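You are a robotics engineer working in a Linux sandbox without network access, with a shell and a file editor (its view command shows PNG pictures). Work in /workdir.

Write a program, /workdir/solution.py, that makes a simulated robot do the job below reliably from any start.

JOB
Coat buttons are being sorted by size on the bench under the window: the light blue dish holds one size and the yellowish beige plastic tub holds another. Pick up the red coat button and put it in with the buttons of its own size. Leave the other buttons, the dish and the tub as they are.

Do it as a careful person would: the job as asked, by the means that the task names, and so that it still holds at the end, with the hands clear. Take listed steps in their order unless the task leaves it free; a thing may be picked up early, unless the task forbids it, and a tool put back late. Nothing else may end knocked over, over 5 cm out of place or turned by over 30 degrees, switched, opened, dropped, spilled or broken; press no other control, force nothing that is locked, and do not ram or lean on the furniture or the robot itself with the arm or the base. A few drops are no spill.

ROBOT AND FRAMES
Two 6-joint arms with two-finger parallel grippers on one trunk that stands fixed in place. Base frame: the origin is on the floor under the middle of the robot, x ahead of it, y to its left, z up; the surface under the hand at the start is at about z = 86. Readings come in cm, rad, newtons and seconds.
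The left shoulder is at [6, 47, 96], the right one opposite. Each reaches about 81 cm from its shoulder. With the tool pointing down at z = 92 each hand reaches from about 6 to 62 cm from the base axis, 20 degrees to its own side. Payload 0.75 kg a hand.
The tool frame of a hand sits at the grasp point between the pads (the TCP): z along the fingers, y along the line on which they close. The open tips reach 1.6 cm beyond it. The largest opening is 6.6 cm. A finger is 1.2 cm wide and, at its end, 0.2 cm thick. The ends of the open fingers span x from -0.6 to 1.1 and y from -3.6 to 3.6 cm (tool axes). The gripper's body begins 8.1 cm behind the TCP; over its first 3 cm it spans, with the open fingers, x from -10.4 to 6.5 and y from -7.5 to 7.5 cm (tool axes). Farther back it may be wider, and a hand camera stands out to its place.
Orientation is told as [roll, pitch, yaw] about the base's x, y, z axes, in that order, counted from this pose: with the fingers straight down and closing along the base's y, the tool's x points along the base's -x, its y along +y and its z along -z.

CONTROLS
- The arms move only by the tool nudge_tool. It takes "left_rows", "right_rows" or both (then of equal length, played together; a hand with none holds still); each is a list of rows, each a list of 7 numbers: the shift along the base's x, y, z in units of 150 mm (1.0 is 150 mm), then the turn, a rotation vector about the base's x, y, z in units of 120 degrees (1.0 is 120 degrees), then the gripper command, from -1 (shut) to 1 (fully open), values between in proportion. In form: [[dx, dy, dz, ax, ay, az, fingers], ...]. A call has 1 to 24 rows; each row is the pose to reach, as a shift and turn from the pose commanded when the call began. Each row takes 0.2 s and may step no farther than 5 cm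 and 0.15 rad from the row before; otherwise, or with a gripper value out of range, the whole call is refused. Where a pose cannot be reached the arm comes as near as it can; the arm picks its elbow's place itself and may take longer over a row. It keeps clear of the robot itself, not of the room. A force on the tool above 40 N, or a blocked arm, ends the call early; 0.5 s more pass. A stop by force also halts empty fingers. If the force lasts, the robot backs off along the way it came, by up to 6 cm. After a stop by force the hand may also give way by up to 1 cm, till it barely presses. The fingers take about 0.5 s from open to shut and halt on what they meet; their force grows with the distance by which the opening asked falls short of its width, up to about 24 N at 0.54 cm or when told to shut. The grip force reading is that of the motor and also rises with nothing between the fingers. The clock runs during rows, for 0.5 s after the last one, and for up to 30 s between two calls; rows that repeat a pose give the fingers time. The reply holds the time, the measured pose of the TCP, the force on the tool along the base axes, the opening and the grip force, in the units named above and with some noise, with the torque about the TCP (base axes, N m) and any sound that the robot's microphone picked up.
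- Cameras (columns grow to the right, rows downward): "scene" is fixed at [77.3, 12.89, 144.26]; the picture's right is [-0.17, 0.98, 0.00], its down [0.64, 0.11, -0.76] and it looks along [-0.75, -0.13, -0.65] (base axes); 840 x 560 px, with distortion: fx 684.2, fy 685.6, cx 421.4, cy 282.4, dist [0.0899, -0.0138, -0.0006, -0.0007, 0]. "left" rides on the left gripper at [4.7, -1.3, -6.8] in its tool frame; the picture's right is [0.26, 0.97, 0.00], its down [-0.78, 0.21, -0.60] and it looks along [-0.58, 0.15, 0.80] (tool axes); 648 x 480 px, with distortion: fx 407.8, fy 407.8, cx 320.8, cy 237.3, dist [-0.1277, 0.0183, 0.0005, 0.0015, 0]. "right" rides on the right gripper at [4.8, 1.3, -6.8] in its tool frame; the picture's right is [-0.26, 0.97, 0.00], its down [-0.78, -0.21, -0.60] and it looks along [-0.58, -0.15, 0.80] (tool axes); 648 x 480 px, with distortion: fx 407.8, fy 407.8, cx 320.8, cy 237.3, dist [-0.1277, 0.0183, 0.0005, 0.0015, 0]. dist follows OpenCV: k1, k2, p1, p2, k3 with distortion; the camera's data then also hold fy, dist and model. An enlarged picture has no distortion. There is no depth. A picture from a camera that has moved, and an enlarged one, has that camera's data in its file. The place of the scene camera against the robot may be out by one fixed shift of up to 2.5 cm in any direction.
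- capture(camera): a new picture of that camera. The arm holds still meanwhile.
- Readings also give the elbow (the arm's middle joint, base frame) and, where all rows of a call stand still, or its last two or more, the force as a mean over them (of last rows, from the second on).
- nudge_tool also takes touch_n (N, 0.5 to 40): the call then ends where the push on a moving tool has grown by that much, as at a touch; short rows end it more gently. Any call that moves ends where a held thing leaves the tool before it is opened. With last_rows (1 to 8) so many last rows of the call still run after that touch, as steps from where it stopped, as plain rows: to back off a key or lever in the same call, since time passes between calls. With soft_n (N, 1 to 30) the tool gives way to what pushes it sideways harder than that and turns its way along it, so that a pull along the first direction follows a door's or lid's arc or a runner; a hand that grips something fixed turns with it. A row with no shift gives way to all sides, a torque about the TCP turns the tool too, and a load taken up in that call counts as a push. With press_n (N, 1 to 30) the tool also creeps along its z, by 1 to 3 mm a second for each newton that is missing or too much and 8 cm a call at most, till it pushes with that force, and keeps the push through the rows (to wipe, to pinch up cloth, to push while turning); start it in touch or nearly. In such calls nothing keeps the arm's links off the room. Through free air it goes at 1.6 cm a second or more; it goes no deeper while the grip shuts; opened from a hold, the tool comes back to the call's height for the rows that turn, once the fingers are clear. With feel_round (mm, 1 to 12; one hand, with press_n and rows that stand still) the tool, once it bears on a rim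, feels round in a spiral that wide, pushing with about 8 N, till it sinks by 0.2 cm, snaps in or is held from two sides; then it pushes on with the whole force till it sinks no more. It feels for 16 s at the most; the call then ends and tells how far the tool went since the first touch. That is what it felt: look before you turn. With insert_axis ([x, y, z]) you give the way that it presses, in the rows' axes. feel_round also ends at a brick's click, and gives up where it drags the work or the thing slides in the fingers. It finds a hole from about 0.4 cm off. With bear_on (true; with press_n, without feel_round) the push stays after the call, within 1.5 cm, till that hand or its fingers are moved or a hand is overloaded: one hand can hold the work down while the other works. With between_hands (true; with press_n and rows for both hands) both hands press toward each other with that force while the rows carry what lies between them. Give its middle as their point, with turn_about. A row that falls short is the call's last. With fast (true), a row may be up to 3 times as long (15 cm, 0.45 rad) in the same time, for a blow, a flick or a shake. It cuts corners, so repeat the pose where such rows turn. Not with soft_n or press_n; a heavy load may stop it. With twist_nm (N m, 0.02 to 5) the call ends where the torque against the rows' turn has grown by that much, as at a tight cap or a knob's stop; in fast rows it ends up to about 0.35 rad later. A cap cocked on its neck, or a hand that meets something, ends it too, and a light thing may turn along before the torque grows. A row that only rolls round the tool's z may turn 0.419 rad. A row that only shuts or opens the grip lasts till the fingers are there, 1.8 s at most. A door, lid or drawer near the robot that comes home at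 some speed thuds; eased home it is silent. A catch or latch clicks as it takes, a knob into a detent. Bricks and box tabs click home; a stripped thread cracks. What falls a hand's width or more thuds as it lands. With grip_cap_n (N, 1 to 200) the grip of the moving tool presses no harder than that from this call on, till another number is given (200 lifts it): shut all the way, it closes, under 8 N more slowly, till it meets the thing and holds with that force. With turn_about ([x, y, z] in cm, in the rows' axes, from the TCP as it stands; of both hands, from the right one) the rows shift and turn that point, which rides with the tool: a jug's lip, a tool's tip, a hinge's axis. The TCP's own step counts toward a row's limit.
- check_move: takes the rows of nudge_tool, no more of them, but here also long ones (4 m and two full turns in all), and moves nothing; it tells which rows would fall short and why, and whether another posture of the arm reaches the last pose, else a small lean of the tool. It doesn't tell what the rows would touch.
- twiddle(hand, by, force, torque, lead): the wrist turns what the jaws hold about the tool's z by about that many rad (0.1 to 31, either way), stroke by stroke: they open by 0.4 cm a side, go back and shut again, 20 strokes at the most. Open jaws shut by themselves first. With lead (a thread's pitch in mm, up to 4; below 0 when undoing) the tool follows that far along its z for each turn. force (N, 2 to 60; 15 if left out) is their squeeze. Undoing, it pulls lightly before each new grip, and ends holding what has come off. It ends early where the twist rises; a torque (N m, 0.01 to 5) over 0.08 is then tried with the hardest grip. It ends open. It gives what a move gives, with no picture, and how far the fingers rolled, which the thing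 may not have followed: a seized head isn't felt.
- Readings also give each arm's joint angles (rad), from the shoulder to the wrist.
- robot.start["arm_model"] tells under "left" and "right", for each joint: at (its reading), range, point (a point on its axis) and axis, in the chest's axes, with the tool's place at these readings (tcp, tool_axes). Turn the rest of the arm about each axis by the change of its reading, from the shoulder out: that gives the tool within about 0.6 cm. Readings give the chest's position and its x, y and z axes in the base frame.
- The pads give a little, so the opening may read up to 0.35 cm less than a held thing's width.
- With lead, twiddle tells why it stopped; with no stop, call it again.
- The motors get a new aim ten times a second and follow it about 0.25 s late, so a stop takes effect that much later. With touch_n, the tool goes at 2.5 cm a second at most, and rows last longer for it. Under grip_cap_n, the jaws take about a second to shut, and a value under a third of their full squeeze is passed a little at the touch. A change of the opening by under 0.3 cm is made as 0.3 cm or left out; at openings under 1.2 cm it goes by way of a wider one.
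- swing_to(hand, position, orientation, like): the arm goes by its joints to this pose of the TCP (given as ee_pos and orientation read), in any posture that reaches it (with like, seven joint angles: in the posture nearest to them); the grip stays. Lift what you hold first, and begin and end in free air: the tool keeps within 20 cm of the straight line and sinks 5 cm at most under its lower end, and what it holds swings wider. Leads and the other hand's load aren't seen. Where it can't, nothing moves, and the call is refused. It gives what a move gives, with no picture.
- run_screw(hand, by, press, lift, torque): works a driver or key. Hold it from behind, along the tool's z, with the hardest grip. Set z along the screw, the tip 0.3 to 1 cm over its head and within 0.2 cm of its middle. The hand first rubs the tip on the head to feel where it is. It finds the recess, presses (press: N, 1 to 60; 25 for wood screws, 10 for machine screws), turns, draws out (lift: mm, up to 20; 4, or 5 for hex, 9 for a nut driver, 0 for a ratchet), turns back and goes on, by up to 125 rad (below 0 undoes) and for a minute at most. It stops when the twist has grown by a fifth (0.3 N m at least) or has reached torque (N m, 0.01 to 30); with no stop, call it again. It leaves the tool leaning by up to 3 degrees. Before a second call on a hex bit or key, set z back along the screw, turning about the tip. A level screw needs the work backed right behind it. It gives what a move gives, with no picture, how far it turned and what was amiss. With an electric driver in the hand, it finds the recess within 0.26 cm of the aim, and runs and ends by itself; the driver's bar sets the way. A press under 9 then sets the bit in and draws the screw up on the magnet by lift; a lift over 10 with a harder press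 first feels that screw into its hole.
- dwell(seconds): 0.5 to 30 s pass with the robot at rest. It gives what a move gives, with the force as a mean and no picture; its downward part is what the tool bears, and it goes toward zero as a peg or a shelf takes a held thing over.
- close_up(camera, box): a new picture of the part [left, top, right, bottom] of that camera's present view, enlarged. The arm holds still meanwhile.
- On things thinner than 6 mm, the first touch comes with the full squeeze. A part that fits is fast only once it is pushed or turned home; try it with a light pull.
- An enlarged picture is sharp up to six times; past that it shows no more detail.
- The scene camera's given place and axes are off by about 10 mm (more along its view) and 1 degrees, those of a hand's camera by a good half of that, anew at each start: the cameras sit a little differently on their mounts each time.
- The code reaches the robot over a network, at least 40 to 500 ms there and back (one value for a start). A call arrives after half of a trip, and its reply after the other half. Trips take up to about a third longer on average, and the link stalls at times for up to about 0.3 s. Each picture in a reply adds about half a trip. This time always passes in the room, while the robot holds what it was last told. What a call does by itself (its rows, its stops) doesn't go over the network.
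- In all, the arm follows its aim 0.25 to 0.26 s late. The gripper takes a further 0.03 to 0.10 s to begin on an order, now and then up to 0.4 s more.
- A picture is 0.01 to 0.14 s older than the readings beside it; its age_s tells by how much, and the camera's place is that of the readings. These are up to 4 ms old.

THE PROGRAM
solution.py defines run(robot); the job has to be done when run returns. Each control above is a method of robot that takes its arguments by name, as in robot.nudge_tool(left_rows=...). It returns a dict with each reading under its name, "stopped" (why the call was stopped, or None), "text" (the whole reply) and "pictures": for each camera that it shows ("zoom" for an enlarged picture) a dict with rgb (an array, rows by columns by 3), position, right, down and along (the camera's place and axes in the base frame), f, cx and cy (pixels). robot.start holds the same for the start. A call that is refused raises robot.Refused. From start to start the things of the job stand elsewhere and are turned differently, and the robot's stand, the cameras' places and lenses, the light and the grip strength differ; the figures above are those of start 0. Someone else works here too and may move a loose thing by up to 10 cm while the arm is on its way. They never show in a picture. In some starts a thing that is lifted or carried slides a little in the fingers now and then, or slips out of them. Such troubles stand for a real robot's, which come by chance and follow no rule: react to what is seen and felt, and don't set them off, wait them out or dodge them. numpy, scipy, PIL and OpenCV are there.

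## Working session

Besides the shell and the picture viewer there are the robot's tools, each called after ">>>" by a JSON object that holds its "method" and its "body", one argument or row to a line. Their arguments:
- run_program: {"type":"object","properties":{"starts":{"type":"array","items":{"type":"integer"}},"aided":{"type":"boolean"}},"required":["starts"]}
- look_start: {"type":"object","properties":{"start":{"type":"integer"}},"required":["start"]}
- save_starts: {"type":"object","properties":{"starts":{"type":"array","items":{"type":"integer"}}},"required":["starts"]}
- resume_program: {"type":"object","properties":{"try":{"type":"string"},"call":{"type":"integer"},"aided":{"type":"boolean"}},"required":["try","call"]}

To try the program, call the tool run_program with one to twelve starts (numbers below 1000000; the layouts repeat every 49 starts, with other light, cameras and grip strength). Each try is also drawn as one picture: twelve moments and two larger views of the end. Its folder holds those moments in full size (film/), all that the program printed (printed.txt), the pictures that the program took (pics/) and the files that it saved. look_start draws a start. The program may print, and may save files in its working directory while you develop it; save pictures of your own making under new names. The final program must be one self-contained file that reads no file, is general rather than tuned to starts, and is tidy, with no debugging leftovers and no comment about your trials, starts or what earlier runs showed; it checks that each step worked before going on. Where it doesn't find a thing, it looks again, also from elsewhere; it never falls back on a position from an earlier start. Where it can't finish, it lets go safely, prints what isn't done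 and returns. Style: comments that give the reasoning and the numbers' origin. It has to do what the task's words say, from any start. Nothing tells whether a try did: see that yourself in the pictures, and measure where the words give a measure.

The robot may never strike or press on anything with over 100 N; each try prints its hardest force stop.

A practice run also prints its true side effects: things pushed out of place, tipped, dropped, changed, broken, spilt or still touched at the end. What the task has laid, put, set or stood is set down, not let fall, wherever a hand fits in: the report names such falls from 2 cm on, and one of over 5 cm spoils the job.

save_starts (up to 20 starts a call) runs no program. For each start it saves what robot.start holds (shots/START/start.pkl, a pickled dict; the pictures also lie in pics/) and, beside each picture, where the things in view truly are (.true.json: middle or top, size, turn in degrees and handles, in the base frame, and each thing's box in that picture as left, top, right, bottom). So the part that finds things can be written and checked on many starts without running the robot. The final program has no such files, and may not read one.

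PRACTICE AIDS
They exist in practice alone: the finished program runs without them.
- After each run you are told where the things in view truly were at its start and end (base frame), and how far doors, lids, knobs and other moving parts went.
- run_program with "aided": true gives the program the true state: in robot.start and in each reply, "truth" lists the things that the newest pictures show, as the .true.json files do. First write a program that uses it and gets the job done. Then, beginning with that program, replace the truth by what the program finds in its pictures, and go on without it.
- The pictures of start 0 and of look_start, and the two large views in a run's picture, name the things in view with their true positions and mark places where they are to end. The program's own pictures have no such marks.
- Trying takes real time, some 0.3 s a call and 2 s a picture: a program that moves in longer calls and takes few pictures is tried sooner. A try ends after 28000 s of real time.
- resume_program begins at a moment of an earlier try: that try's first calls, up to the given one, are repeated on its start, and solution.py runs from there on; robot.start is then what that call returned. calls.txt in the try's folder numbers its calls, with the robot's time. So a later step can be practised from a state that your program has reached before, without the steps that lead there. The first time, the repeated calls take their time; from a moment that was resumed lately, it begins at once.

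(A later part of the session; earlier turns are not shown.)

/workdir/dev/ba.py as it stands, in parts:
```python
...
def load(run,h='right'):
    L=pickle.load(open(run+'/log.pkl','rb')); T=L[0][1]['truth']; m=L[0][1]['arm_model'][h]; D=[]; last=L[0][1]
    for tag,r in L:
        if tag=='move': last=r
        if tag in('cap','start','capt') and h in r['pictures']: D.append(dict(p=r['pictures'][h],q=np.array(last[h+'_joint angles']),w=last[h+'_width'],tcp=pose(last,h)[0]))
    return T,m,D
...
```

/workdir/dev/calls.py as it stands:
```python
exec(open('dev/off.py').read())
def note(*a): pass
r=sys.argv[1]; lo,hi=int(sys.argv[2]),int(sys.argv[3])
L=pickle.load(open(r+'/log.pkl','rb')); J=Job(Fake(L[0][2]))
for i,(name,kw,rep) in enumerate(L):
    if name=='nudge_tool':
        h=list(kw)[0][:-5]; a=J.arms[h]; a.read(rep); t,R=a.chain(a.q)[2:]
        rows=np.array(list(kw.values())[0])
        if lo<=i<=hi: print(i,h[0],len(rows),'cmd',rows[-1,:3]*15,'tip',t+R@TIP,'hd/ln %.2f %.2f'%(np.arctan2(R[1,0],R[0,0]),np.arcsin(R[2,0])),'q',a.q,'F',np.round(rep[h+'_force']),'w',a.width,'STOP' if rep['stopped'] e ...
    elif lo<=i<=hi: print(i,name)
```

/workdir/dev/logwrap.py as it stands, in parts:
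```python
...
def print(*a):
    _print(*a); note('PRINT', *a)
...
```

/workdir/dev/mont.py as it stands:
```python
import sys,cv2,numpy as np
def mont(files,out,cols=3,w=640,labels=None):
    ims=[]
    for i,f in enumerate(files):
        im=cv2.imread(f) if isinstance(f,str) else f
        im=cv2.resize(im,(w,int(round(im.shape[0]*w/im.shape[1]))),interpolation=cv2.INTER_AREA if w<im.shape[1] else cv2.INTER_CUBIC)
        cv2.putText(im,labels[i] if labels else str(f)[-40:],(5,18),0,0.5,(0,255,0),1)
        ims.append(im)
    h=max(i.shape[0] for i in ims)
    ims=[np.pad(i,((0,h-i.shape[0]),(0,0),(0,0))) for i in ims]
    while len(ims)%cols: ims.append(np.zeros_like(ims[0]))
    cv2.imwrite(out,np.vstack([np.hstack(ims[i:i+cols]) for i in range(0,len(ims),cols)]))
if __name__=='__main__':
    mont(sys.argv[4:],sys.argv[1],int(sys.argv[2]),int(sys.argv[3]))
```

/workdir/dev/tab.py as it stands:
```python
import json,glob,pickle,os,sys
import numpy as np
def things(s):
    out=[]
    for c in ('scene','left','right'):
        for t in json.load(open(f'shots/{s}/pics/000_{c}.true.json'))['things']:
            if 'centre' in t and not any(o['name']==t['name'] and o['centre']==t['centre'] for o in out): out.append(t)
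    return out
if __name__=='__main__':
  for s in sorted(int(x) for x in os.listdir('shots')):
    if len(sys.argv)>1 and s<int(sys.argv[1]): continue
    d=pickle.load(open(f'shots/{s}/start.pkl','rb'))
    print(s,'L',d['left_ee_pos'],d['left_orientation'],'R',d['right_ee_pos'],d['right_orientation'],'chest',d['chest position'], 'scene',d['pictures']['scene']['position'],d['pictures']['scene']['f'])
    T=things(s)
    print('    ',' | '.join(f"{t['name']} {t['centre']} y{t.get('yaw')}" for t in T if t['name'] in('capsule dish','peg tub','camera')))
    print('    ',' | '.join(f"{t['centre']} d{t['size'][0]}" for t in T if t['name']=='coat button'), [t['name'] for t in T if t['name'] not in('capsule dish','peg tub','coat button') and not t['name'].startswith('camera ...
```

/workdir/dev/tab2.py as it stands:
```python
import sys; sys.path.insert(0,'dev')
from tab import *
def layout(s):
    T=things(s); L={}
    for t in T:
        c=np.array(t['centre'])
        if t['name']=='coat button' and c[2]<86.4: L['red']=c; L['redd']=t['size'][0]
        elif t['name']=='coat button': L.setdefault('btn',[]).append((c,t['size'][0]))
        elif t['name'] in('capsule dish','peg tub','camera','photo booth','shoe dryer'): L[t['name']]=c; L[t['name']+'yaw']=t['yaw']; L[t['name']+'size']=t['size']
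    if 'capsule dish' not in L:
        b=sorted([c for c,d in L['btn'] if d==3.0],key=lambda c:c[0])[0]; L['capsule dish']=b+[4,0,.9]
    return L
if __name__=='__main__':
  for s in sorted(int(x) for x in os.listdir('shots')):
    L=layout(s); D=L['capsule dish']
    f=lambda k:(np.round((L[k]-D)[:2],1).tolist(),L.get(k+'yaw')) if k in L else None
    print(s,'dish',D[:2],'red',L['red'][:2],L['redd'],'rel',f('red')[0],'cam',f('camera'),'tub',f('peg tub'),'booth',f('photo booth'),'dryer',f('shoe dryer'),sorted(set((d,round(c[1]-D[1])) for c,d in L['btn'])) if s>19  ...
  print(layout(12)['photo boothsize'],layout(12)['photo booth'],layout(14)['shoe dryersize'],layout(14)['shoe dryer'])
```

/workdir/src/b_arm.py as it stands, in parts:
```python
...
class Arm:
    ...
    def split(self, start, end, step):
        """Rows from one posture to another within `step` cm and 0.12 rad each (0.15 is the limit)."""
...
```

View /workdir/runs/023_start162/film.png

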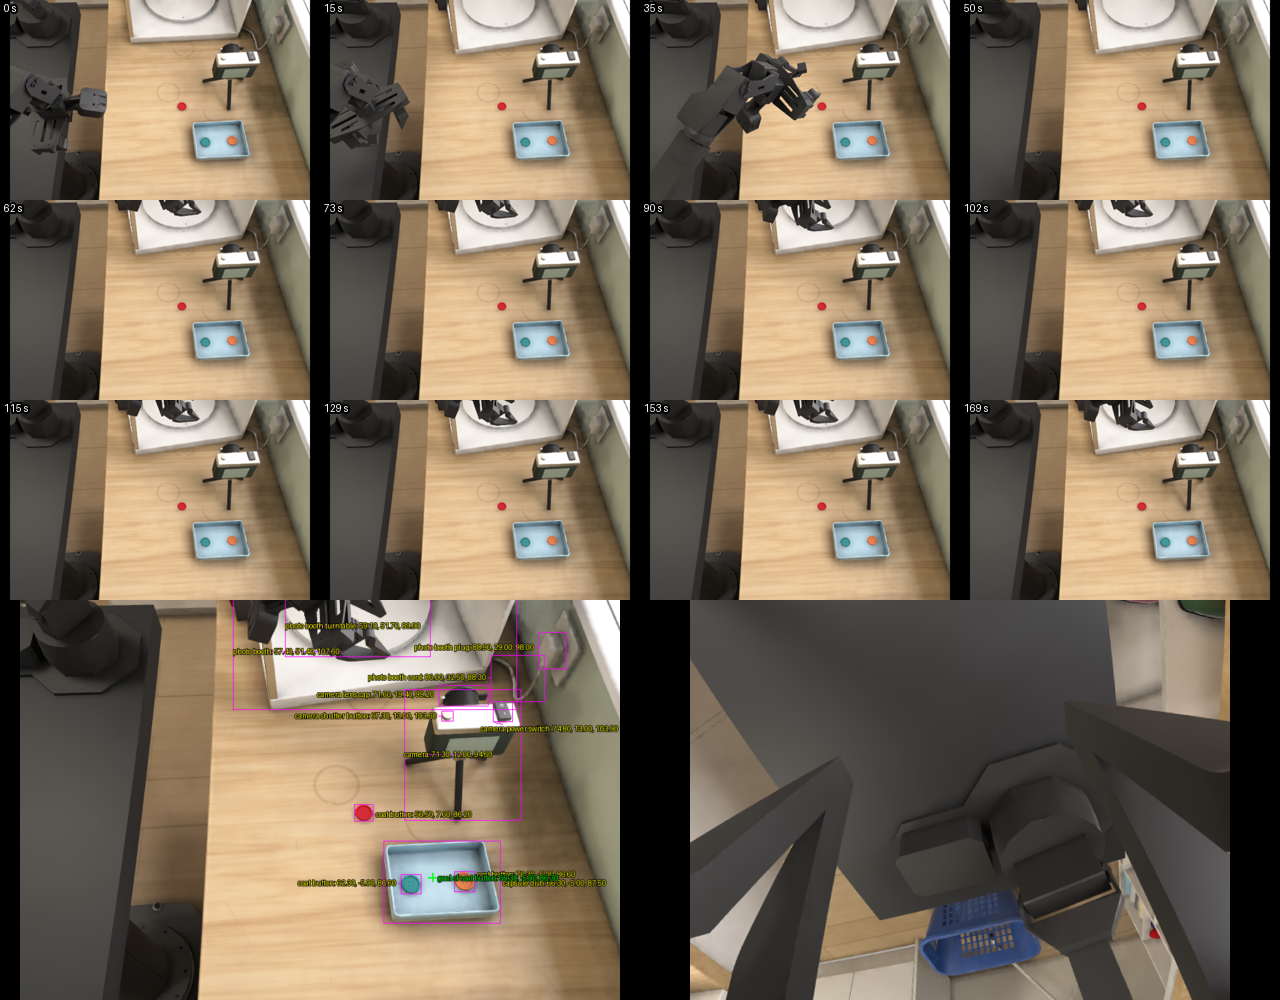

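```bash
cd /workdir; python3 dev/calls.py runs/023_start162 0 36 | cut -c1-150; grep -v -E 'anew|fits' runs/023_start162/out.txt | head -30 | cut -c1-160; python3 dev/mont.py dev/m1.png 3 520 runs/023_start158/pics/000_scene.png runs/023_start158/pics/000_left.png runs/023_start158/pics/000_right.png runs/023_start162/pics/000_scene.png runs/023_start162/pics/000_left.png runs/023_start162/pics/000_right.png; ls shots | tr '\n' ' '
```

```text
0 start
1 l 20 cmd [ -0.66 -46.33   3.43] tip [ 28.05  13.55 107.81] hd/ln 1.58 0.01 q [-0.99 -0.07  1.49  0.    1.74  0.57] F [ -6.  13. -11.] w 6.6 
2 l 12 cmd [-29.27  -9.62  -0.08] tip [ -6.68   3.59 106.4 ] hd/ln 0.63 0.02 q [-1.85  0.13  1.24 -0.    1.79  0.66] F [  6.  16. -11.] w 6.6 
3 l 3 cmd [3.73 3.54 0.56] tip [ -3.01   5.89 107.56] hd/ln 0.62 -0.01 q [-1.78 -0.02  1.42  0.    1.73  0.74] F [ -4. -17.  10.] w 6.6 
4 l 3 cmd [ 0.98  0.55 -0.26] tip [ -1.65   6.36 107.39] hd/ln 0.63 0.00 q [-1.75 -0.03  1.44 -0.    1.73  0.76] F [ -3. -17.   7.] w 6.6 
5 r 20 cmd [-0.13 -0.23  0.98] tip [ 27.29  -8.65 107.08] hd/ln -1.01 -0.01 q [ 1.05  0.31  1.07  0.03  1.79 -1.07] F [-6. -9. -6.] w 6.6 
6 r 20 cmd [13.55 -2.6   1.67] tip [ 40.92 -11.57 108.79] hd/ln 0.53 0.26 q [ 0.84  0.34  0.98 -0.1   1.58 -2.85] F [-11. -12.  -7.] w 6.6 
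7 r 4 cmd [ 7.83 -3.74  1.79] tip [ 49.03 -14.97 110.75] hd/ln 0.40 0.45 q [ 0.7   0.36  0.93 -0.15  1.43 -2.85] F [-9. -6. -3.] w 6.6 
8 r 3 cmd [ 0.16 -0.19  0.24] tip [ 49.87 -14.82 109.13] hd/ln 0.40 0.46 q [ 0.69  0.36  0.98 -0.14  1.36 -2.85] F [19. 16. 11.] w 6.6 
9 r 3 cmd [-0.67 -0.32  1.83] tip [ 49.47 -15.   110.94] hd/ln 0.39 0.49 q [ 0.69  0.33  0.99 -0.14  1.36 -2.85] F [10.  8.  1.] w 6.6 
10 capture
11 r 4 cmd [ 5.53  5.35 -1.64] tip [ 54.93 -10.22 111.13] hd/ln 0.37 0.75 q [ 0.73  0.44  0.92 -0.28  1.09 -2.74] F [-14. -14.  -7.] w 6.6 
12 capture
13 r 9 cmd [  4.04 -20.25   1.64] tip [ 59.33 -30.2  111.13] hd/ln 0.01 0.52 q [ 0.35  0.38  0.9  -0.13  1.35 -2.81] F [23. 10.  9.] w 6.6 
14 r 3 cmd [-0.52 -0.2  -0.39] tip [ 58.76 -30.35 110.69] hd/ln 0.01 0.49 q [ 0.35  0.38  0.92 -0.12  1.37 -2.82] F [20.  8.  8.] w 6.6 
15 capture
16 r 3 cmd [0.79 1.15 0.13] tip [ 59.7  -29.54 110.62] hd/ln 0.04 0.56 q [ 0.37  0.37  0.95 -0.15  1.28 -2.81] F [24.  8. 12.] w 6.6 
17 capture
18 r 12 cmd [-7.99 28.55 -1.07] tip [ 50.95  -0.6  111.34] hd/ln 0.59 0.75 q [ 0.84  0.6   0.63 -0.14  1.17 -2.9 ] F [-18. -20. -11.] w 6.6 
19 capture
20 r 20 cmd [-44.65 -12.58   0.02] tip [  5.76 -13.03 110.96] hd/ln 1.35 0.15 q [ 1.59 -0.15  1.52 -0.03  1.61 -2.9 ] F [ 0. 14.  7.] w 6.6 
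21 r 5 cmd [-4.55 -8.11 -2.28] tip [  0.97 -21.54 109.14] hd/ln 1.51 0.03 q [ 1.76 -0.33  1.75  0.    1.69 -2.89] F [-1. 13.  4.] w 6.6 
22 r 3 cmd [0.32 0.17 0.76] tip [  1.26 -22.09 110.21] hd/ln 1.52 0.00 q [ 1.75 -0.33  1.71  0.    1.75 -2.9 ] F [  1.  -9. -10.] w 6.6 
23 l 20 cmd [ 1.59 -9.2  -0.9 ] tip [  0.64  -0.92 104.89] hd/ln -1.17 -0.01 q [-1.68  0.26  1.08 -0.    1.81  2.63] F [  2.  18. -10.] w 6.6 
24 l 20 cmd [47.4   6.56  2.93] tip [ 52.64   6.84 106.81] hd/ln -0.33 0.59 q [-0.84  0.45  0.82  0.38  1.41  2.62] F [-6.  6. -2.] w 6.6 
25 l 5 cmd [7.93 8.16 0.88] tip [ 61.67  15.89 107.76] hd/ln -0.18 0.71 q [-0.65  0.45  0.83  0.45  1.29  2.62] F [-14.  12.  -8.] w 6.6 
26 l 3 cmd [-0.89 -1.04  4.19] tip [ 61.59  14.57 109.48] hd/ln -0.13 0.76 q [-0.65  0.43  0.82  0.41  1.24  2.6 ] F [ 0. -0. -7.] w 6.6 
27 l 3 cmd [ 0.32 -0.56 -1.11] tip [ 61.32  14.06 110.62] hd/ln -0.10 0.76 q [-0.65  0.43  0.79  0.38  1.25  2.6 ] F [-20.  15. -16.] w 6.6 
28 capture
29 l 3 cmd [ 1.6   3.01 -0.17] tip [ 62.78  17.33 110.75] hd/ln 0.10 0.82 q [-0.65  0.46  0.75  0.54  1.31  2.41] F [-20.  14. -14.] w 6.6 
30 l 3 cmd [0.18 0.   0.42] tip [ 62.95  17.51 110.98] hd/ln 0.11 0.83 q [-0.65  0.47  0.75  0.56  1.31  2.41] F [-9.  8. -6.] w 6.6 
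31 capture
32 l 3 cmd [-1.45  0.2   1.14] tip [ 62.31  17.24 110.79] hd/ln 0.10 0.82 q [-0.65  0.42  0.83  0.55  1.27  2.4 ] F [ 23. -18.  15.] w 6.6 
33 capture
34 l 3 cmd [-0.42 -1.22 -3.12] tip [ 61.63  15.8  107.73] hd/ln 0.04 0.78 q [-0.67  0.41  0.94  0.53  1.22  2.38] F [11. -8.  1.] w 6.6 
35 l 3 cmd [ 0.05  0.29 -0.43] tip [ 61.58  15.96 107.39] hd/ln 0.03 0.78 q [-0.67  0.41  0.94  0.54  1.22  2.38] F [ 21. -17.  11.] w 6.6 
36 l 3 cmd [1.44 0.77 0.47] tip [ 62.67  17.26 109.29] hd/ln 0.06 0.80 q [-0.65  0.42  0.88  0.54  1.24  2.41] F [-22.  16. -15.] w 6.6 
PRINT Trying again: the hand did not get where it was sent.
   call 10
look ['fingers', 'red'] [ 49.6  -14.89 111.19   0.39   0.5 ] [55.57  9.5 ] [2.86]
   call 12
look ['dish', 'fingers'] [ 55.46 -10.39 111.51   0.42   0.78] [56.41  8.15] [2.81]
   call 15
look ['dish', 'fingers', 'tub'] [ 59.44 -31.08 110.82   0.02   0.52] [57.04  8.15] [2.81]
   call 17
look ['dish', 'fingers', 'tub'] [ 60.3  -30.17 110.83   0.05   0.58] [56.97  8.13] [2.81]
   call 19
look ['dish', 'fingers', 'red'] [ 51.66  -0.76 111.67   0.61   0.78] [57.36  7.59] [2.81]
PRINT The red button is 3.0 cm across; 2.8 cm in the dish, 2.0 cm in the tub
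   option left [57.36  7.59 86.   -0.05  0.45] 7.52
   total 82.31
   option left [57.36  7.59 86.   -0.85  0.35] 15.74
   total 75.4
   call 28
look ['dish', 'red'] [ 58.81  11.92 110.67  -0.2    0.71] [60.24  5.18] [2.79]
   call 31
look ['red'] [ 61.13  15.45 111.17   0.03   0.78] [59.88  5.4 ] [2.79]
   option left [59.88  5.4  86.   -0.86  0.63] 25.21
   total inf
   option left [59.88  5.4  86.   -0.46  0.63] 39.69
   total inf
PRINT Trying again: neither hand can take the red button to the dish.
   call 33
look ['red'] [ 60.28  15.4  110.96   0.01   0.77] [59.85  5.41] [2.79]
PRINT Trying again: the hand did not get where it was sent.
   call 38
look ['red'] [ 60.37  15.47 110.67  -0.     0.76] [59.84  5.42] [2.79]
0 1 10 11 12 13 14 15 16 17 18 19 2 20 21 22 23 24 25 26 27 28 29 3 30 31 32 33 34 35 36 4 5 6 64 7 8 9 
```

View /workdir/dev/m1.png

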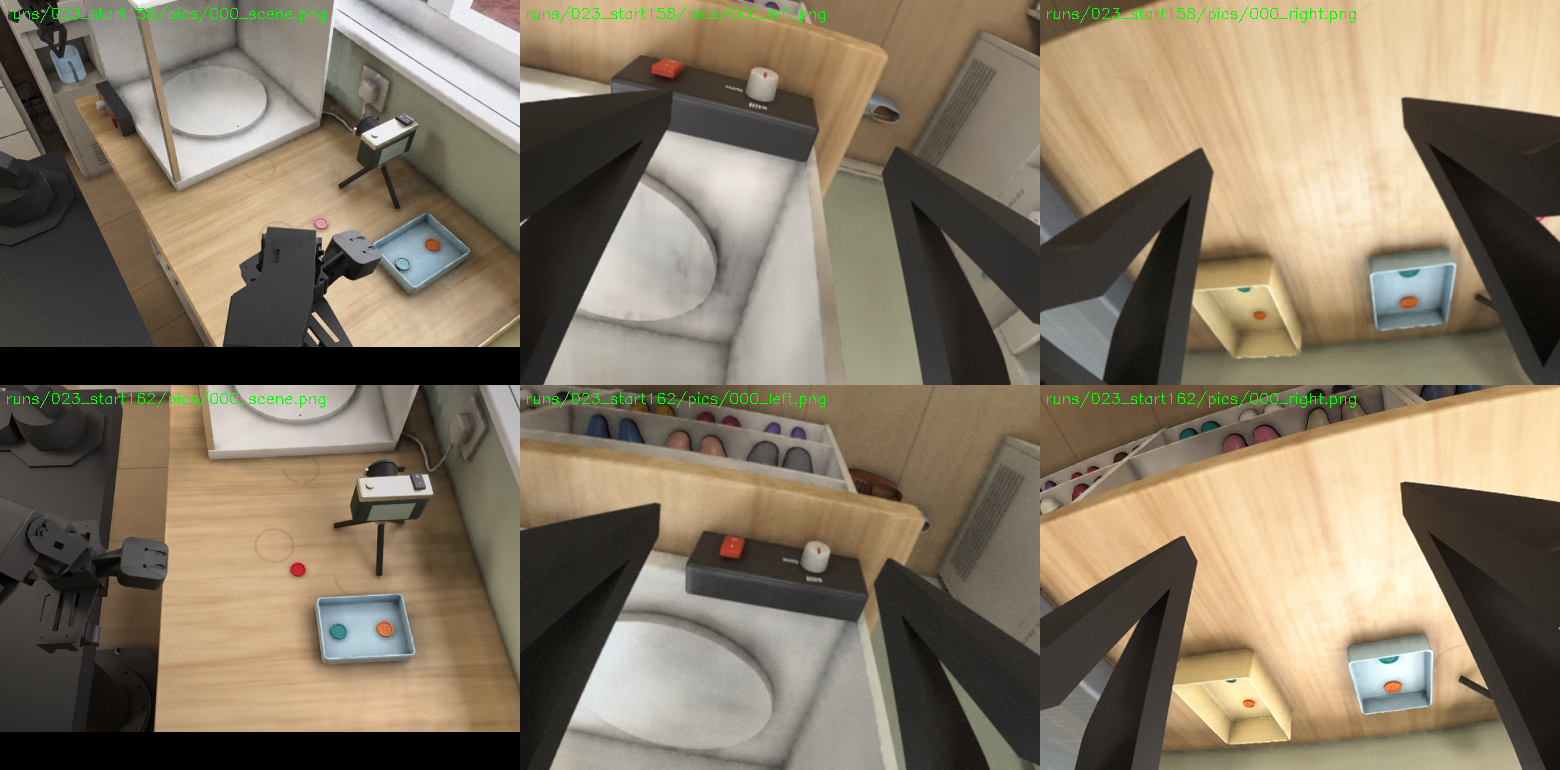

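```bash
cd /workdir; cat dev/off.py | head -30; cat dev/clear.py; python3 - <<'EOF'
import pickle,json,glob,numpy as np
np.set_printoptions(precision=1,suppress=True,linewidth=200)
for n in sorted(int(d.split('/')[1]) for d in glob.glob('shots/*')):
    s=pickle.load(open(f'shots/{n}/start.pkl','rb'))
    th={}
    for f in glob.glob(f'shots/{n}/pics/*.true.json')+glob.glob(f'shots/{n}/*.true.json'):
        j=json.load(open(f)); 
        for t in (j if isinstance(j,list) else j['things']): th.setdefault(t['name'],t)
    g=lambda k: np.array(th[k].get('middle',th[k].get('top')))[:2] if k in th else None
    ql=np.delete(s['left_joint angles'],2); qr=np.delete(s['right_joint angles'],2)
    print(n,'L',np.array(s['left_ee_pos']),np.round(ql[:3],2).tolist(),'R',np.array(s['right_ee_pos']),np.round(qr[:3],2).tolist(),'dish',g('capsule dish'),'booth',g('photo booth'),'dryer',g('shoe dryer'))
    if n in (11,): print({k:(v.get('middle'),v.get('size')) for k,v in th.items() if k in('photo booth','shoe dryer','camera')})
EOF
```

```text
import pickle,numpy as np,sys,os,time,glob,re
sys.path.insert(0,'dev')
from tab2 import layout
from mont import mont
np.set_printoptions(suppress=True,linewidth=200,precision=2)
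exec(''.join(open(f).read() for f in sorted(glob.glob('src/[a-z]_*.py'))))
class Fake:
    def __init__(s,start): s.start=start
def draw(W,v,arm,rgb):
    im=rgb[...,::-1].copy(); im[v.hidden]=im[v.hidden]*.7+[60,0,0]
    for n in ['fingers']+[k for k in('dish','tub','red') if k in W.known]:
        pose,parts=W.scene(arm,n,W.state)
        for p in parts:
            m,_=v.outline(p,pose)
            for x,y in v.project(m@p,pose)[::2]:
                if abs(x)+abs(y)<5000: cv2.circle(im,(int(x+.5),int(y+.5)),1,(0,200,0) if n in v.fitted else (0,0,255),-1)
    return im
def plan_img(W,T):
    im=np.zeros(PLAN.shape[:2]+(3,),np.uint8)+60; im[W.bare>0]=(120,170,210); im[W.bare<0]=(20,20,20); im[~W.on_bench()]//=2; im[W.tall()]=(0,0,255)
    im=cv2.resize(im,None,fx=2,fy=2,interpolation=cv2.INTER_NEAREST)
    P=lambda x,y:(int((y+65)*4),int((x-10)*4)); D=T['capsule dish']
    for a,b in(((-7.5,-5.5),(7.5,5.5)),((-10,-30),(10,-18)),((-1,16),(11,24)),((-16,27),(24,67))): cv2.rectangle(im,P(*(D[:2]+a)),P(*(D[:2]+b)),(255,255,255),1)
    cv2.circle(im,P(*T['red'][:2]),6,(255,0,255),-1)
    return im[::-1,::-1].copy()

def traced(W):
    f=W.fit; W.log=[]
    def fit(v,a,n,*k):
        W.report=None; ok=f(v,a,n,*k); W.log.append(f"{n[:3]}{'+' if ok else '-'}"+('%d/%.2f/%.0f'%W.report[1:] if W.report else '')); return ok
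    W.fit=fit
exec(open('dev/off.py').read())
import json
def note(*a): pass
def boxd(p,lo,hi): return np.linalg.norm(np.maximum(np.maximum(lo-p,p-hi),0),axis=-1)
def lay(s):
    s=s if s==64 else s%49
    if os.path.exists(f'shots/{s}'): return layout(s)
    return None
def obstacles(s,D=None):
    T=lay(s) or {}; D=T['capsule dish'][:2] if T else D
    c=np.r_[D+[5,17],0]; O={}
    O['cam']=lambda p:np.minimum(boxd(p,c+[-6,-2.5,96],c+[6,3,104.2]),boxd(p,c+[-3,0,96],c+[3.5,7.6,102.3]))
    legs=np.vstack([np.linspace(c+[0,0,95],c+[8.2*np.cos(a),8.2*np.sin(a),86],12) for a in np.radians([-90,30,150])])
    O['leg']=lambda p:np.linalg.norm(p[:,None]-legs,axis=-1).min(1)-.5
    b=T.get('photo booth'); lo=np.r_[D+[-18.5,26.6],86] if b is None else b-[21.8,20,21.6]
    O['booth'+('?' if b is None else '')]=lambda p:boxd(p,lo,lo+[43.5,40,43.2])
    d=np.r_[D+[-2,-47.3],86]
    O['dryer']=lambda p:boxd(p,d+[-16,-14,0],d+[16,14,19])
    return O
def check(r,verbose=False):
    L=pickle.load(open(r+'/log.pkl','rb')); s=int(r.split('start')[1]); J=Job(Fake(L[0][2]))
    D=None
    if lay(s) is None: return print(r,'no layout')
    O=obstacles(s,D); best={}
    for i,(name,kw,rep) in enumerate(L):
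        if name!='nudge_tool': continue
        arm=J.arms[list(kw)[0][:-5]]; q0=arm.q; arm.read(rep)
        for q in np.linspace(q0,arm.q,max(2,int(abs(q0-arm.q).max()/.05))):
            e,w,t,R=arm.chain(q)
            parts={'body':(t+BODY@R.T,0),'fing':(t+np.vstack([finger_shape(arm.width,sd,l) for sd in(-1,1) for l in(2.5,5,8)])@R.T,0),'wrist':(np.linspace(t-11*R[:,2],w,5),3.5),'fore':(np.linspace(w,e,14),3.5)}
            for pn,(P,rad) in parts.items():
                for on,f in O.items():
                    d=f(P).min()-rad
                    if d<best.get((pn,on),(99,))[0]: best[pn,on]=(d,i,arm.hand[0])
    print(r,' '.join(f'{p}/{o} {d:.1f}@{i}{h}' for (p,o),(d,i,h) in sorted(best.items(),key=lambda x:x[1][0])[:5]))
if __name__=='__main__':
    for r in sys.argv[1:]: check(r)
0 L [ 31.6  15.9 107.6] [0.88, 0.16, 1.31] R [ 27.4  -9.7 110.7] [1.05, 0.29, 1.03] dish [36.8  0. ] booth None dryer None
1 L [ 31.2  16.7 112.6] [0.88, 0.16, 1.14] R [ 27.7  -8.5 107.5] [1.06, 0.31, 1.1] dish [42.5  0. ] booth None dryer None
2 L [ 27.6   8.7 107.6] [1.06, 0.3, 1.11] R [ 31.2 -16.8 107.7] [0.88, 0.13, 1.36] dish [ 36.4 -10. ] booth None dryer NoneTraceback (most recent call last):
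  File "<stdin>", line 11, in <module>
  File "<stdin>", line 9, in <lambda>
IndexError: too many indices for array: array is 0-dimensional, but 1 were indexed
```

```bash
cd /workdir; cat dev/tab2.py | head -20; python3 - <<'EOF'
import pickle,json,glob,numpy as np,sys
sys.path.insert(0,'dev')
from tab2 import layout
np.set_printoptions(precision=1,suppress=True,linewidth=200)
for n in sorted(int(d.split('/')[1]) for d in glob.glob('shots/*')):
    s=pickle.load(open(f'shots/{n}/start.pkl','rb')); T=layout(n)
    g=lambda k: T[k][:2] if k in T else '-'
    ql=np.delete(s['left_joint angles'],2); qr=np.delete(s['right_joint angles'],2)
    print(n,'L',np.array(s['left_ee_pos']),np.round(ql[:3],2).tolist(),'R',np.array(s['right_ee_pos']),np.round(qr[:3],2).tolist(),'dish',g('capsule dish'),'red',g('red'),'booth',g('photo booth'))
EOF
grep -h -A3 '"photo booth"' shots/11/pics/*scene*.true.json | head; python3 -c "
import json,glob
for f in glob.glob('/workdir/shots/11/**/*.true.json',recursive=True):
    j=json.load(open(f))
    for t in (j if isinstance(j,list) else list(j.values())[0]):
        if 'booth' in str(t): print(t)
" | cut -c1-250 | sort -u | head
```

```text
import sys; sys.path.insert(0,'dev')
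from tab import *
def layout(s):
    T=things(s); L={}
    for t in T:
        c=np.array(t['centre'])
        if t['name']=='coat button' and c[2]<86.4: L['red']=c; L['redd']=t['size'][0]
        elif t['name']=='coat button': L.setdefault('btn',[]).append((c,t['size'][0]))
        elif t['name'] in('capsule dish','peg tub','camera','photo booth','shoe dryer'): L[t['name']]=c; L[t['name']+'yaw']=t['yaw']; L[t['name']+'size']=t['size']
    if 'capsule dish' not in L:
        b=sorted([c for c,d in L['btn'] if d==3.0],key=lambda c:c[0])[0]; L['capsule dish']=b+[4,0,.9]
    return L
if __name__=='__main__':
  for s in sorted(int(x) for x in os.listdir('shots')):
    L=layout(s); D=L['capsule dish']
    f=lambda k:(np.round((L[k]-D)[:2],1).tolist(),L.get(k+'yaw')) if k in L else None
    print(s,'dish',D[:2],'red',L['red'][:2],L['redd'],'rel',f('red')[0],'cam',f('camera'),'tub',f('peg tub'),'booth',f('photo booth'),'dryer',f('shoe dryer'),sorted(set((d,round(c[1]-D[1])) for c,d in L['btn'])) if s>19 else '')
  print(layout(12)['photo boothsize'],layout(12)['photo booth'],layout(14)['shoe dryersize'],layout(14)['shoe dryer'])
0 L [ 31.6  15.9 107.6] [0.88, 0.16, 1.31] R [ 27.4  -9.7 110.7] [1.05, 0.29, 1.03] dish [36.8  0. ] red [29.2  9.1] booth -
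1 L [ 31.2  16.7 112.6] [0.88, 0.16, 1.14] R [ 27.7  -8.5 107.5] [1.06, 0.31, 1.1] dish [42.5  0. ] red [34.5 14.7] booth -
2 L [ 27.6   8.7 107.6] [1.06, 0.3, 1.11] R [ 31.2 -16.8 107.7] [0.88, 0.13, 1.36] dish [ 36.4 -10. ] red [23.6  1.7] booth -
3 L [ 27.7   8.3 107.5] [1.06, 0.31, 1.09] R [ 31.  -17.2 107.7] [0.87, 0.11, 1.38] dish [45.  -8.6] red [36.1  7.5] booth [48.3 40. ]
4 L [ 27.5   9.3 107.6] [1.05, 0.28, 1.14] R [ 31.1 -17.1 107.6] [0.87, 0.12, 1.37] dish [67.6 -5. ] red [50.5  1.7] booth -
5 L [ 27.   10.4 107.7] [1.05, 0.23, 1.22] R [ 30.3 -18.4 107.7] [0.87, 0.06, 1.44] dish [ 34.1 -10. ] red [24.4  5.1] booth -
6 L [ 27.3   9.8 109.8] [1.05, 0.27, 1.08] R [ 30.9 -17.3 107.6] [0.87, 0.11, 1.38] dish [48.5 -5. ] red [35.7  0.6] booth -
7 L [ 31.5  16.2 107.6] [0.88, 0.15, 1.33] R [ 31.5 -16.2 107.7] [0.88, 0.15, 1.32] dish [55.  -5.5] red [43.8  8.1] booth -
8 L [ 27.1  10.3 107.6] [1.05, 0.24, 1.2] R [ 31.2 -16.8 107.6] [0.88, 0.13, 1.36] dish [53.7 -5. ] red [39.5  1.7] booth -
9 L [ 32.1  26.9 107.7] [0.66, -0.09, 1.61] R [ 28.3  -6.2 107.5] [1.07, 0.41, 0.94] dish [50.   6.1] red [38.4 11. ] booth [53.3 55. ]
10 L [ 27.1  10.2 110. ] [1.05, 0.26, 1.09] R [ 27.4  -9.5 107.6] [1.05, 0.27, 1.16] dish [61.6 -5. ] red [43.5  2.3] booth -
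11 L [ 26.6  11.5 107.7] [1.04, 0.19, 1.27] R [ 26.1 -12.6 107.6] [1.04, 0.14, 1.34] dish [ 68.1 -10. ] red [56.9  6. ] booth -
12 L [ 27.1  22.6 106.9] [0.86, -0.09, 1.65] R [ 28.6  -4.9 107.4] [1.08, 0.47, 0.85] dish [45.   3.4] red [27.3 18.8] booth [48.3 50. ]
13 L [ 27.9   7.9 107.6] [1.06, 0.34, 1.06] R [ 26.3 -12.4 107.6] [1.04, 0.15, 1.32] dish [63. -5.] red [46.4  1.9] booth -
14 L [ 28.5   5.3 107.5] [1.08, 0.46, 0.87] R [ 35.  -22.9 107.7] [0.69, 0.07, 1.43] dish [ 50.  -12.7] red [32.   2.9] booth -
15 L [ 26.4  11.9 107.6] [1.04, 0.17, 1.3] R [ 27.1 -10.3 111.7] [1.05, 0.27, 1.02] dish [66.3 -5. ] red [56.5  7.6] booth -
16 L [ 27.9   7.8 107.6] [1.06, 0.34, 1.06] R [ 30.3 -18.5 111.6] [0.87, 0.08, 1.29] dish [ 66.6 -10. ] red [46.7 -1.2] booth -
17 L [ 27.2  10.  107.5] [1.05, 0.25, 1.19] R [ 31.4 -16.3 107.6] [0.88, 0.15, 1.33] dish [46.2 -5. ] red [38.4  5.6] booth -
18 L [ 28.6   5.2 107.6] [1.08, 0.46, 0.86] R [ 39.5 -35.5 111.3] [0.33, 0.0, 1.39] dish [ 50.  -12.3] red [33.7 -8.8] booth -
19 L [ 28.2   7.  107.5] [1.06, 0.38, 1.0] R [ 30.2 -18.5 107.7] [0.87, 0.06, 1.44] dish [66.4 -5. ] red [49.4 -2.6] booth -
20 L [ 27.2  10.2 107.6] [1.05, 0.24, 1.2] R [ 31.6 -15.8 107.7] [0.88, 0.16, 1.31] dish [46.6 -5. ] red [29.1  4.6] booth -
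21 L [ 34.6  23.6 107.8] [0.69, 0.04, 1.46] R [ 27.9  -8.3 110.1] [1.06, 0.34, 0.96] dish [55.   7.2] red [38.6 12.1] booth -
22 L [ 31.   17.  107.7] [0.87, 0.12, 1.37] R [ 27.9  -7.6 107.5] [1.06, 0.35, 1.04] dish [50.5  0. ] red [40.1  5.9] booth -
23 L [ 27.4   9.5 110.9] [1.05, 0.3, 1.0] R [ 26.9 -10.9 107.6] [1.04, 0.21, 1.24] dish [64.8 -5. ] red [49.7 -2.7] booth -
24 L [ 27.4   9.4 107.5] [1.05, 0.27, 1.16] R [ 27.5  -9.3 107.6] [1.05, 0.28, 1.15] dish [56.5 -5. ] red [45.7  3.1] booth -
25 L [ 33.3  25.3 110.2] [0.67, -0.02, 1.45] R [ 28.7  -4.5 107.6] [1.08, 0.49, 0.81] dish [41.3  0. ] red [34.5 14.7] booth -
26 L [ 27.2  10.1 107.6] [1.05, 0.24, 1.2] R [ 30.9 -17.4 112.8] [0.87, 0.13, 1.17] dish [41.7 -5. ] red [33.   3.4] booth -
27 L [ 31.1  16.9 107.6] [0.87, 0.12, 1.36] R [ 27.8  -8.4 110. ] [1.06, 0.34, 0.98] dish [61.8 -5. ] red [52.   9.3] booth -
28 L [ 31.5  16.3 107.6] [0.88, 0.15, 1.33] R [ 27.4  -9.4 107.6] [1.05, 0.27, 1.16] dish [50.  -0.1] red [39.2 10.5] booth -
29 L [ 26.3  12.2 107.6] [1.04, 0.16, 1.31] R [ 27.6  -8.8 110.4] [1.06, 0.32, 0.98] dish [61.8 -5. ] red [51.2  8.8] booth -
30 L [ 30.8  17.5 110.9] [0.87, 0.11, 1.26] R [ 28.1  -7.1 107.5] [1.06, 0.37, 1.01] dish [50. -3.] red [39.8 11.9] booth -
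31 L [ 29.   20.4 111.6] [0.86, -0.0, 1.39] R [ 27.  -10.7 107.6] [1.05, 0.22, 1.23] dish [59.2  0. ] red [43.4 12.7] booth -
32 L [ 26.8  10.8 107.5] [1.05, 0.22, 1.24] R [ 26.4 -12.  107.6] [1.04, 0.17, 1.3] dish [55.  -7.6] red [36.1  1.9] booth -
33 L [ 31.7  15.8 107.6] [0.88, 0.17, 1.31] R [ 26.7 -11.1 107.6] [1.04, 0.2, 1.26] dish [41. -5.] red [31.2  6.4] booth -
34 L [ 27.1  10.3 107.6] [1.05, 0.24, 1.21] R [ 31.5 -16.2 107.7] [0.88, 0.15, 1.33] dish [50.  -6.4] red [34.2 -3.3] booth -
35 L [ 27.5   9.1 107.6] [1.05, 0.29, 1.14] R [ 26.3 -12.1 107.6] [1.04, 0.16, 1.31] dish [41.7 -5. ] red [27.8  0.1] booth -
36 L [ 29.2  20.1 109.9] [0.86, 0.0, 1.44] R [ 28.8  -3.4 107.5] [1.09, 0.56, 0.7] dish [55.   3.5] red [45.2 18.7] booth -
64 L [ 26.4  11.9 107.6] [1.04, 0.17, 1.3] R [ 27.1 -10.3 111.7] [1.05, 0.27, 1.02] dish [66.3 -5. ] red [56.5  7.6] booth -Traceback (most recent call last):
  File "<string>", line 5, in <module>
    for t in (j if isinstance(j,list) else list(j.values())[0]):
              ^^^^^^^^^^^^^^^^^^^^^^^^^^^^^^^^^^^^^^^^^^^^^^^^
TypeError: 'float' object is not iterable
```

```bash
cd /workdir; python3 - <<'EOF'
import pickle,json,glob,numpy as np,sys
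np.set_printoptions(precision=1,suppress=True,linewidth=200)
seen=set()
for r in sorted(glob.glob('runs/*/log.pkl'),key=lambda r:(int(r.split('start')[1].split('/')[0])%49,r)):
    n=int(r.split('start')[1].split('/')[0])
    if n in seen or n<49: continue
    seen.add(n)
    s=pickle.load(open(r,'rb'))[0][2]
    ql=np.delete(s['left_joint angles'],2); qr=np.delete(s['right_joint angles'],2)
    print(n,n%49,'L',np.array(s['left_ee_pos']),np.round(ql,2).tolist(),'R',np.array(s['right_ee_pos']),np.round(qr[:3],2).tolist(),'cam',np.array(s['pictures']['scene']['position']))
for n in (11,15,64):
    s=pickle.load(open(f'shots/{n}/start.pkl','rb')); print(n,np.array(s['pictures']['scene']['position']))
print(s['arm_model']['left']['range'])
sys.path.insert(0,'dev')
from tab2 import layout
for n in (3,9,12): T=layout(n); print(T['photo booth'],T['photo boothsize'],T['capsule dish'])
T=layout(14); print(T['shoe dryer'],T['shoe dryersize'],T['capsule dish'])
EOF
```

```text
49 0 L [ 30.8  17.5 111.2] [0.87, 0.12, 1.25, 0.0, 1.79, 0.88] R [ 28.3  -6.4 110.6] [1.07, 0.44, 0.78] cam [ 61.1 -13.1 157. ]
50 1 L [ 28.   21.7 115.5] [0.85, -0.02, 1.28, 0.0, 1.9, 0.85] R [ 28.1  -7.4 107.5] [1.06, 0.36, 1.03] cam [ 72.6   4.9 156.2]
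52 3 L [ 26.9  10.3 107.6] [1.05, 0.24, 1.21, 0.0, 1.72, 1.05] R [ 26.6 -11.6 111.3] [1.04, 0.21, 1.12] cam [ 38.9 -59.4 138.2]
53 4 L [ 26.6  11.6 110.1] [1.04, 0.2, 1.18, 0.0, 1.78, 1.04] R [ 27.4  -9.5 107.5] [1.05, 0.27, 1.16] cam [ 75.9  34.1 161.7]
102 4 L [ 31.8  15.8 107.6] [0.88, 0.17, 1.3, 0.0, 1.68, 0.88] R [ 31.5 -16.2 107.6] [0.88, 0.15, 1.33] cam [ 61.8  41.1 161.3]
152 5 L [ 27.8   8.3 109.7] [1.06, 0.34, 0.99, 0.0, 1.83, 1.06] R [ 35.4 -22.4 107.6] [0.7, 0.09, 1.41] cam [-16.1 -46.8 146.1]
153 6 L [ 26.2  12.4 110.5] [1.04, 0.17, 1.21, 0.0, 1.78, 1.04] R [ 27.  -10.5 107.6] [1.05, 0.23, 1.22] cam [ 85.8   8.3 148.6]
154 7 L [ 31.2  16.8 107.6] [0.88, 0.13, 1.36, -0.0, 1.67, 0.87] R [ 27.8  -8.3 107.6] [1.06, 0.32, 1.09] cam [ 81.7  69.7 172.8]
155 8 L [ 26.3  12.4 110.3] [1.04, 0.16, 1.23, -0.0, 1.76, 1.04] R [ 26.3 -12.2 111.6] [1.04, 0.18, 1.14] cam [ 51.6 -57.6 141.5]
156 9 L [ 30.8  17.4 107.7] [0.87, 0.1, 1.39, 0.0, 1.67, 0.87] R [ 28.   -7.5 107.6] [1.06, 0.35, 1.03] cam [ 80.6 -19.7 150.7]
157 10 L [ 26.3  12.2 107.6] [1.04, 0.16, 1.31, 0.0, 1.68, 1.04] R [ 30.9 -17.4 107.7] [0.87, 0.1, 1.39] cam [ 71.3 -45.5 154. ]
158 11 L [ 25.9  64.3 107.7] [-0.72, -0.31, 1.84, 0.0, 1.62, -0.72] R [ 30.9 -17.2 107.6] [0.87, 0.11, 1.38] cam [ 17.8 -33.6 163.7]
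159 12 L [ 26.7  23.2 107. ] [0.85, -0.12, 1.68, 0.0, 1.62, 0.86] R [ 28.5  -5.5 107.5] [1.07, 0.45, 0.89] cam [ 60.7  32.6 162.2]
160 13 L [ 31.8  15.6 107.7] [0.88, 0.17, 1.3, 0.0, 1.68, 0.89] R [ 26.5 -11.7 107.6] [1.04, 0.18, 1.29] cam [ 60.6 -50.1 150.4]
161 14 L [ 27.4   9.5 107.6] [1.05, 0.27, 1.16, 0.0, 1.72, 1.05] R [ 26.3 -12.2 107.7] [1.04, 0.16, 1.31] cam [ 72.8  37.4 146.6]
64 15 L [ 26.4  11.9 107.6] [1.04, 0.17, 1.3, 0.0, 1.68, 1.04] R [ 27.1 -10.3 111.7] [1.05, 0.27, 1.02] cam [ 68.1 -55.8 140.6]
162 15 L [ 25.1  65.4 107.8] [-0.77, -0.31, 1.83, 0.0, 1.62, -0.77] R [ 27.7  -8.6 107.6] [1.06, 0.31, 1.1] cam [ 47.2 -32.8 164.3]
163 16 L [ 28.1   7.3 107.6] [1.06, 0.36, 1.02, 0.0, 1.77, 1.06] R [ 31.4 -16.4 107.7] [0.88, 0.14, 1.34] cam [ 68.3 -46.5 159.5]
67 18 L [ 28.2   6.5 107.6] [1.07, 0.4, 0.96, 0.0, 1.79, 1.07] R [ 33.5 -25.2 111.3] [0.67, -0.01, 1.4] cam [ 74.   -5.1 161.4]
116 18 L [ 29.    2.1 107.5] [1.1, 0.65, 0.54, 0.0, 1.97, 1.1] R [ 37.2 -24.6 107.6] [0.62, 0.09, 1.4] cam [ 73.3  28.4 146.8]
68 19 L [ 27.2  10.2 111.2] [1.05, 0.27, 1.04, -0.0, 1.85, 1.05] R [ 31.1 -16.9 107.7] [0.88, 0.12, 1.36] cam [ 72.5  36.6 158.3]
70 21 L [ 30.5  18.2 110. ] [0.87, 0.08, 1.34, 0.0, 1.73, 0.86] R [ 28.2  -6.9 107.5] [1.07, 0.38, 0.99] cam [ 59.8 -52.2 140.7]
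76 27 L [ 26.   12.9 112.7] [1.04, 0.17, 1.13, 0.0, 1.85, 1.04] R [ 26.4 -12.  107.7] [1.04, 0.17, 1.3] cam [ 54.  -53.1 146.6]
183 36 L [ 29.4  19.8 112.3] [0.86, 0.03, 1.32, 0.0, 1.8, 0.86] R [ 28.   -7.8 111.1] [1.06, 0.38, 0.86] cam [ 75.7 -33.7 147. ]
11 [ 68.7 -41.  160.8]
15 [ 68.1 -55.8 140.6]
64 [ 68.1 -55.8 140.6]
[[-3.05433, 3.05433], [-1.81514, 1.22173], [0.0, 0.0], [0.03491, 3.10669], [-3.05433, 3.05433], [-1.8326, 2.19911], [-3.05433, 3.05433]]
[ 48.3  40.  107.6] [40.0, 43.5, 43.2] [45.  -8.6 87.5]
[ 53.3  55.  107.6] [40.0, 43.5, 43.2] [50.   6.1 87.5]
[ 48.3  50.  107.6] [40.0, 43.5, 43.2] [45.   3.4 87.5]
[ 48.  -60.   89.5] [28.0, 32.0, 7.0] [ 50.  -12.7  87.5]
```

>>> {"method": "save_starts", "body": {
  "starts": [60,109,207,256,305,113,211,260,309,358,200,249,215,264,212,261,219,223,225,232]
}}

```text
shots/60: start.pkl, pics/000_scene.true.json, pics/000_right.true.json, pics/000_left.true.json
shots/109: start.pkl, pics/000_scene.true.json, pics/000_right.true.json, pics/000_left.true.json
shots/207: start.pkl, pics/000_scene.true.json, pics/000_right.true.json, pics/000_left.true.json
shots/256: start.pkl, pics/000_scene.true.json, pics/000_right.true.json, pics/000_left.true.json
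shots/305: start.pkl, pics/000_scene.true.json, pics/000_right.true.json, pics/000_left.true.json
shots/113: start.pkl, pics/000_scene.true.json, pics/000_right.true.json, pics/000_left.true.json
shots/211: start.pkl, pics/000_scene.true.json, pics/000_right.true.json, pics/000_left.true.json
shots/260: start.pkl, pics/000_scene.true.json, pics/000_right.true.json, pics/000_left.true.json
shots/309: start.pkl, pics/000_scene.true.json, pics/000_right.true.json, pics/000_left.true.json
shots/358: start.pkl, pics/000_scene.true.json, pics/000_right.true.json, pics/000_left.true.json
shots/200: start.pkl, pics/000_scene.true.json, pics/000_right.true.json, pics/000_left.true.json
shots/249: start.pkl, pics/000_scene.true.json, pics/000_right.true.json, pics/000_left.true.json
shots/215: start.pkl, pics/000_scene.true.json, pics/000_right.true.json, pics/000_left.true.json
shots/264: start.pkl, pics/000_scene.true.json, pics/000_right.true.json, pics/000_left.true.json
shots/212: start.pkl, pics/000_scene.true.json, pics/000_right.true.json, pics/000_left.true.json
shots/261: start.pkl, pics/000_scene.true.json, pics/000_right.true.json, pics/000_left.true.json
shots/219: start.pkl, pics/000_scene.true.json, pics/000_right.true.json, pics/000_left.true.json
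shots/223: start.pkl, pics/000_scene.true.json, pics/000_right.true.json, pics/000_left.true.json
shots/225: start.pkl, pics/000_scene.true.json, pics/000_right.true.json, pics/000_left.true.json
shots/232: start.pkl, pics/000_scene.true.json, pics/000_right.true.json, pics/000_left.true.json
```

>>> {"method": "save_starts", "body": {
  "starts": [196,197,198,199,201,202,203,204,205,206,208,209,210,213,214,216,217,218,220,221]
}}

```text
shots/196: start.pkl, pics/000_scene.true.json, pics/000_right.true.json, pics/000_left.true.json
shots/197: start.pkl, pics/000_scene.true.json, pics/000_right.true.json, pics/000_left.true.json
shots/198: start.pkl, pics/000_scene.true.json, pics/000_right.true.json, pics/000_left.true.json
shots/199: start.pkl, pics/000_scene.true.json, pics/000_right.true.json, pics/000_left.true.json
shots/201: start.pkl, pics/000_scene.true.json, pics/000_right.true.json, pics/000_left.true.json
shots/202: start.pkl, pics/000_scene.true.json, pics/000_right.true.json, pics/000_left.true.json
shots/203: start.pkl, pics/000_scene.true.json, pics/000_right.true.json, pics/000_left.true.json
shots/204: start.pkl, pics/000_scene.true.json, pics/000_right.true.json, pics/000_left.true.json
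shots/205: start.pkl, pics/000_scene.true.json, pics/000_right.true.json, pics/000_left.true.json
shots/206: start.pkl, pics/000_scene.true.json, pics/000_right.true.json, pics/000_left.true.json
shots/208: start.pkl, pics/000_scene.true.json, pics/000_right.true.json, pics/000_left.true.json
shots/209: start.pkl, pics/000_scene.true.json, pics/000_right.true.json, pics/000_left.true.json
shots/210: start.pkl, pics/000_scene.true.json, pics/000_right.true.json, pics/000_left.true.json
shots/213: start.pkl, pics/000_scene.true.json, pics/000_right.true.json, pics/000_left.true.json
shots/214: start.pkl, pics/000_scene.true.json, pics/000_right.true.json, pics/000_left.true.json
shots/216: start.pkl, pics/000_scene.true.json, pics/000_right.true.json, pics/000_left.true.json
shots/217: start.pkl, pics/000_scene.true.json, pics/000_right.true.json, pics/000_left.true.json
shots/218: start.pkl, pics/000_scene.true.json, pics/000_right.true.json, pics/000_left.true.json
shots/220: start.pkl, pics/000_scene.true.json, pics/000_right.true.json, pics/000_left.true.json
shots/221: start.pkl, pics/000_scene.true.json, pics/000_right.true.json, pics/000_left.true.json
```

>>> {"method": "save_starts", "body": {
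  "starts": [222,224,226,227,228,229,230,231,272,274,276,281,321,323,325,330,263,312,259,308]
}}

```text
shots/222: start.pkl, pics/000_scene.true.json, pics/000_right.true.json, pics/000_left.true.json
shots/224: start.pkl, pics/000_scene.true.json, pics/000_right.true.json, pics/000_left.true.json
shots/226: start.pkl, pics/000_scene.true.json, pics/000_right.true.json, pics/000_left.true.json
shots/227: start.pkl, pics/000_scene.true.json, pics/000_right.true.json, pics/000_left.true.json
shots/228: start.pkl, pics/000_scene.true.json, pics/000_right.true.json, pics/000_left.true.json
shots/229: start.pkl, pics/000_scene.true.json, pics/000_right.true.json, pics/000_left.true.json
shots/230: start.pkl, pics/000_scene.true.json, pics/000_right.true.json, pics/000_left.true.json
shots/231: start.pkl, pics/000_scene.true.json, pics/000_right.true.json, pics/000_left.true.json
shots/272: start.pkl, pics/000_scene.true.json, pics/000_right.true.json, pics/000_left.true.json
shots/274: start.pkl, pics/000_scene.true.json, pics/000_right.true.json, pics/000_left.true.json
shots/276: start.pkl, pics/000_scene.true.json, pics/000_right.true.json, pics/000_left.true.json
shots/281: start.pkl, pics/000_scene.true.json, pics/000_right.true.json, pics/000_left.true.json
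shots/321: start.pkl, pics/000_scene.true.json, pics/000_right.true.json, pics/000_left.true.json
shots/323: start.pkl, pics/000_scene.true.json, pics/000_right.true.json, pics/000_left.true.json
shots/325: start.pkl, pics/000_scene.true.json, pics/000_right.true.json, pics/000_left.true.json
start 330: the simulator could not run this start; take another
shots/263: start.pkl, pics/000_scene.true.json, pics/000_right.true.json, pics/000_left.true.json
shots/312: start.pkl, pics/000_scene.true.json, pics/000_right.true.json, pics/000_left.true.json
shots/259: start.pkl, pics/000_scene.true.json, pics/000_right.true.json, pics/000_left.true.json
shots/308: start.pkl, pics/000_scene.true.json, pics/000_right.true.json, pics/000_left.true.json
```

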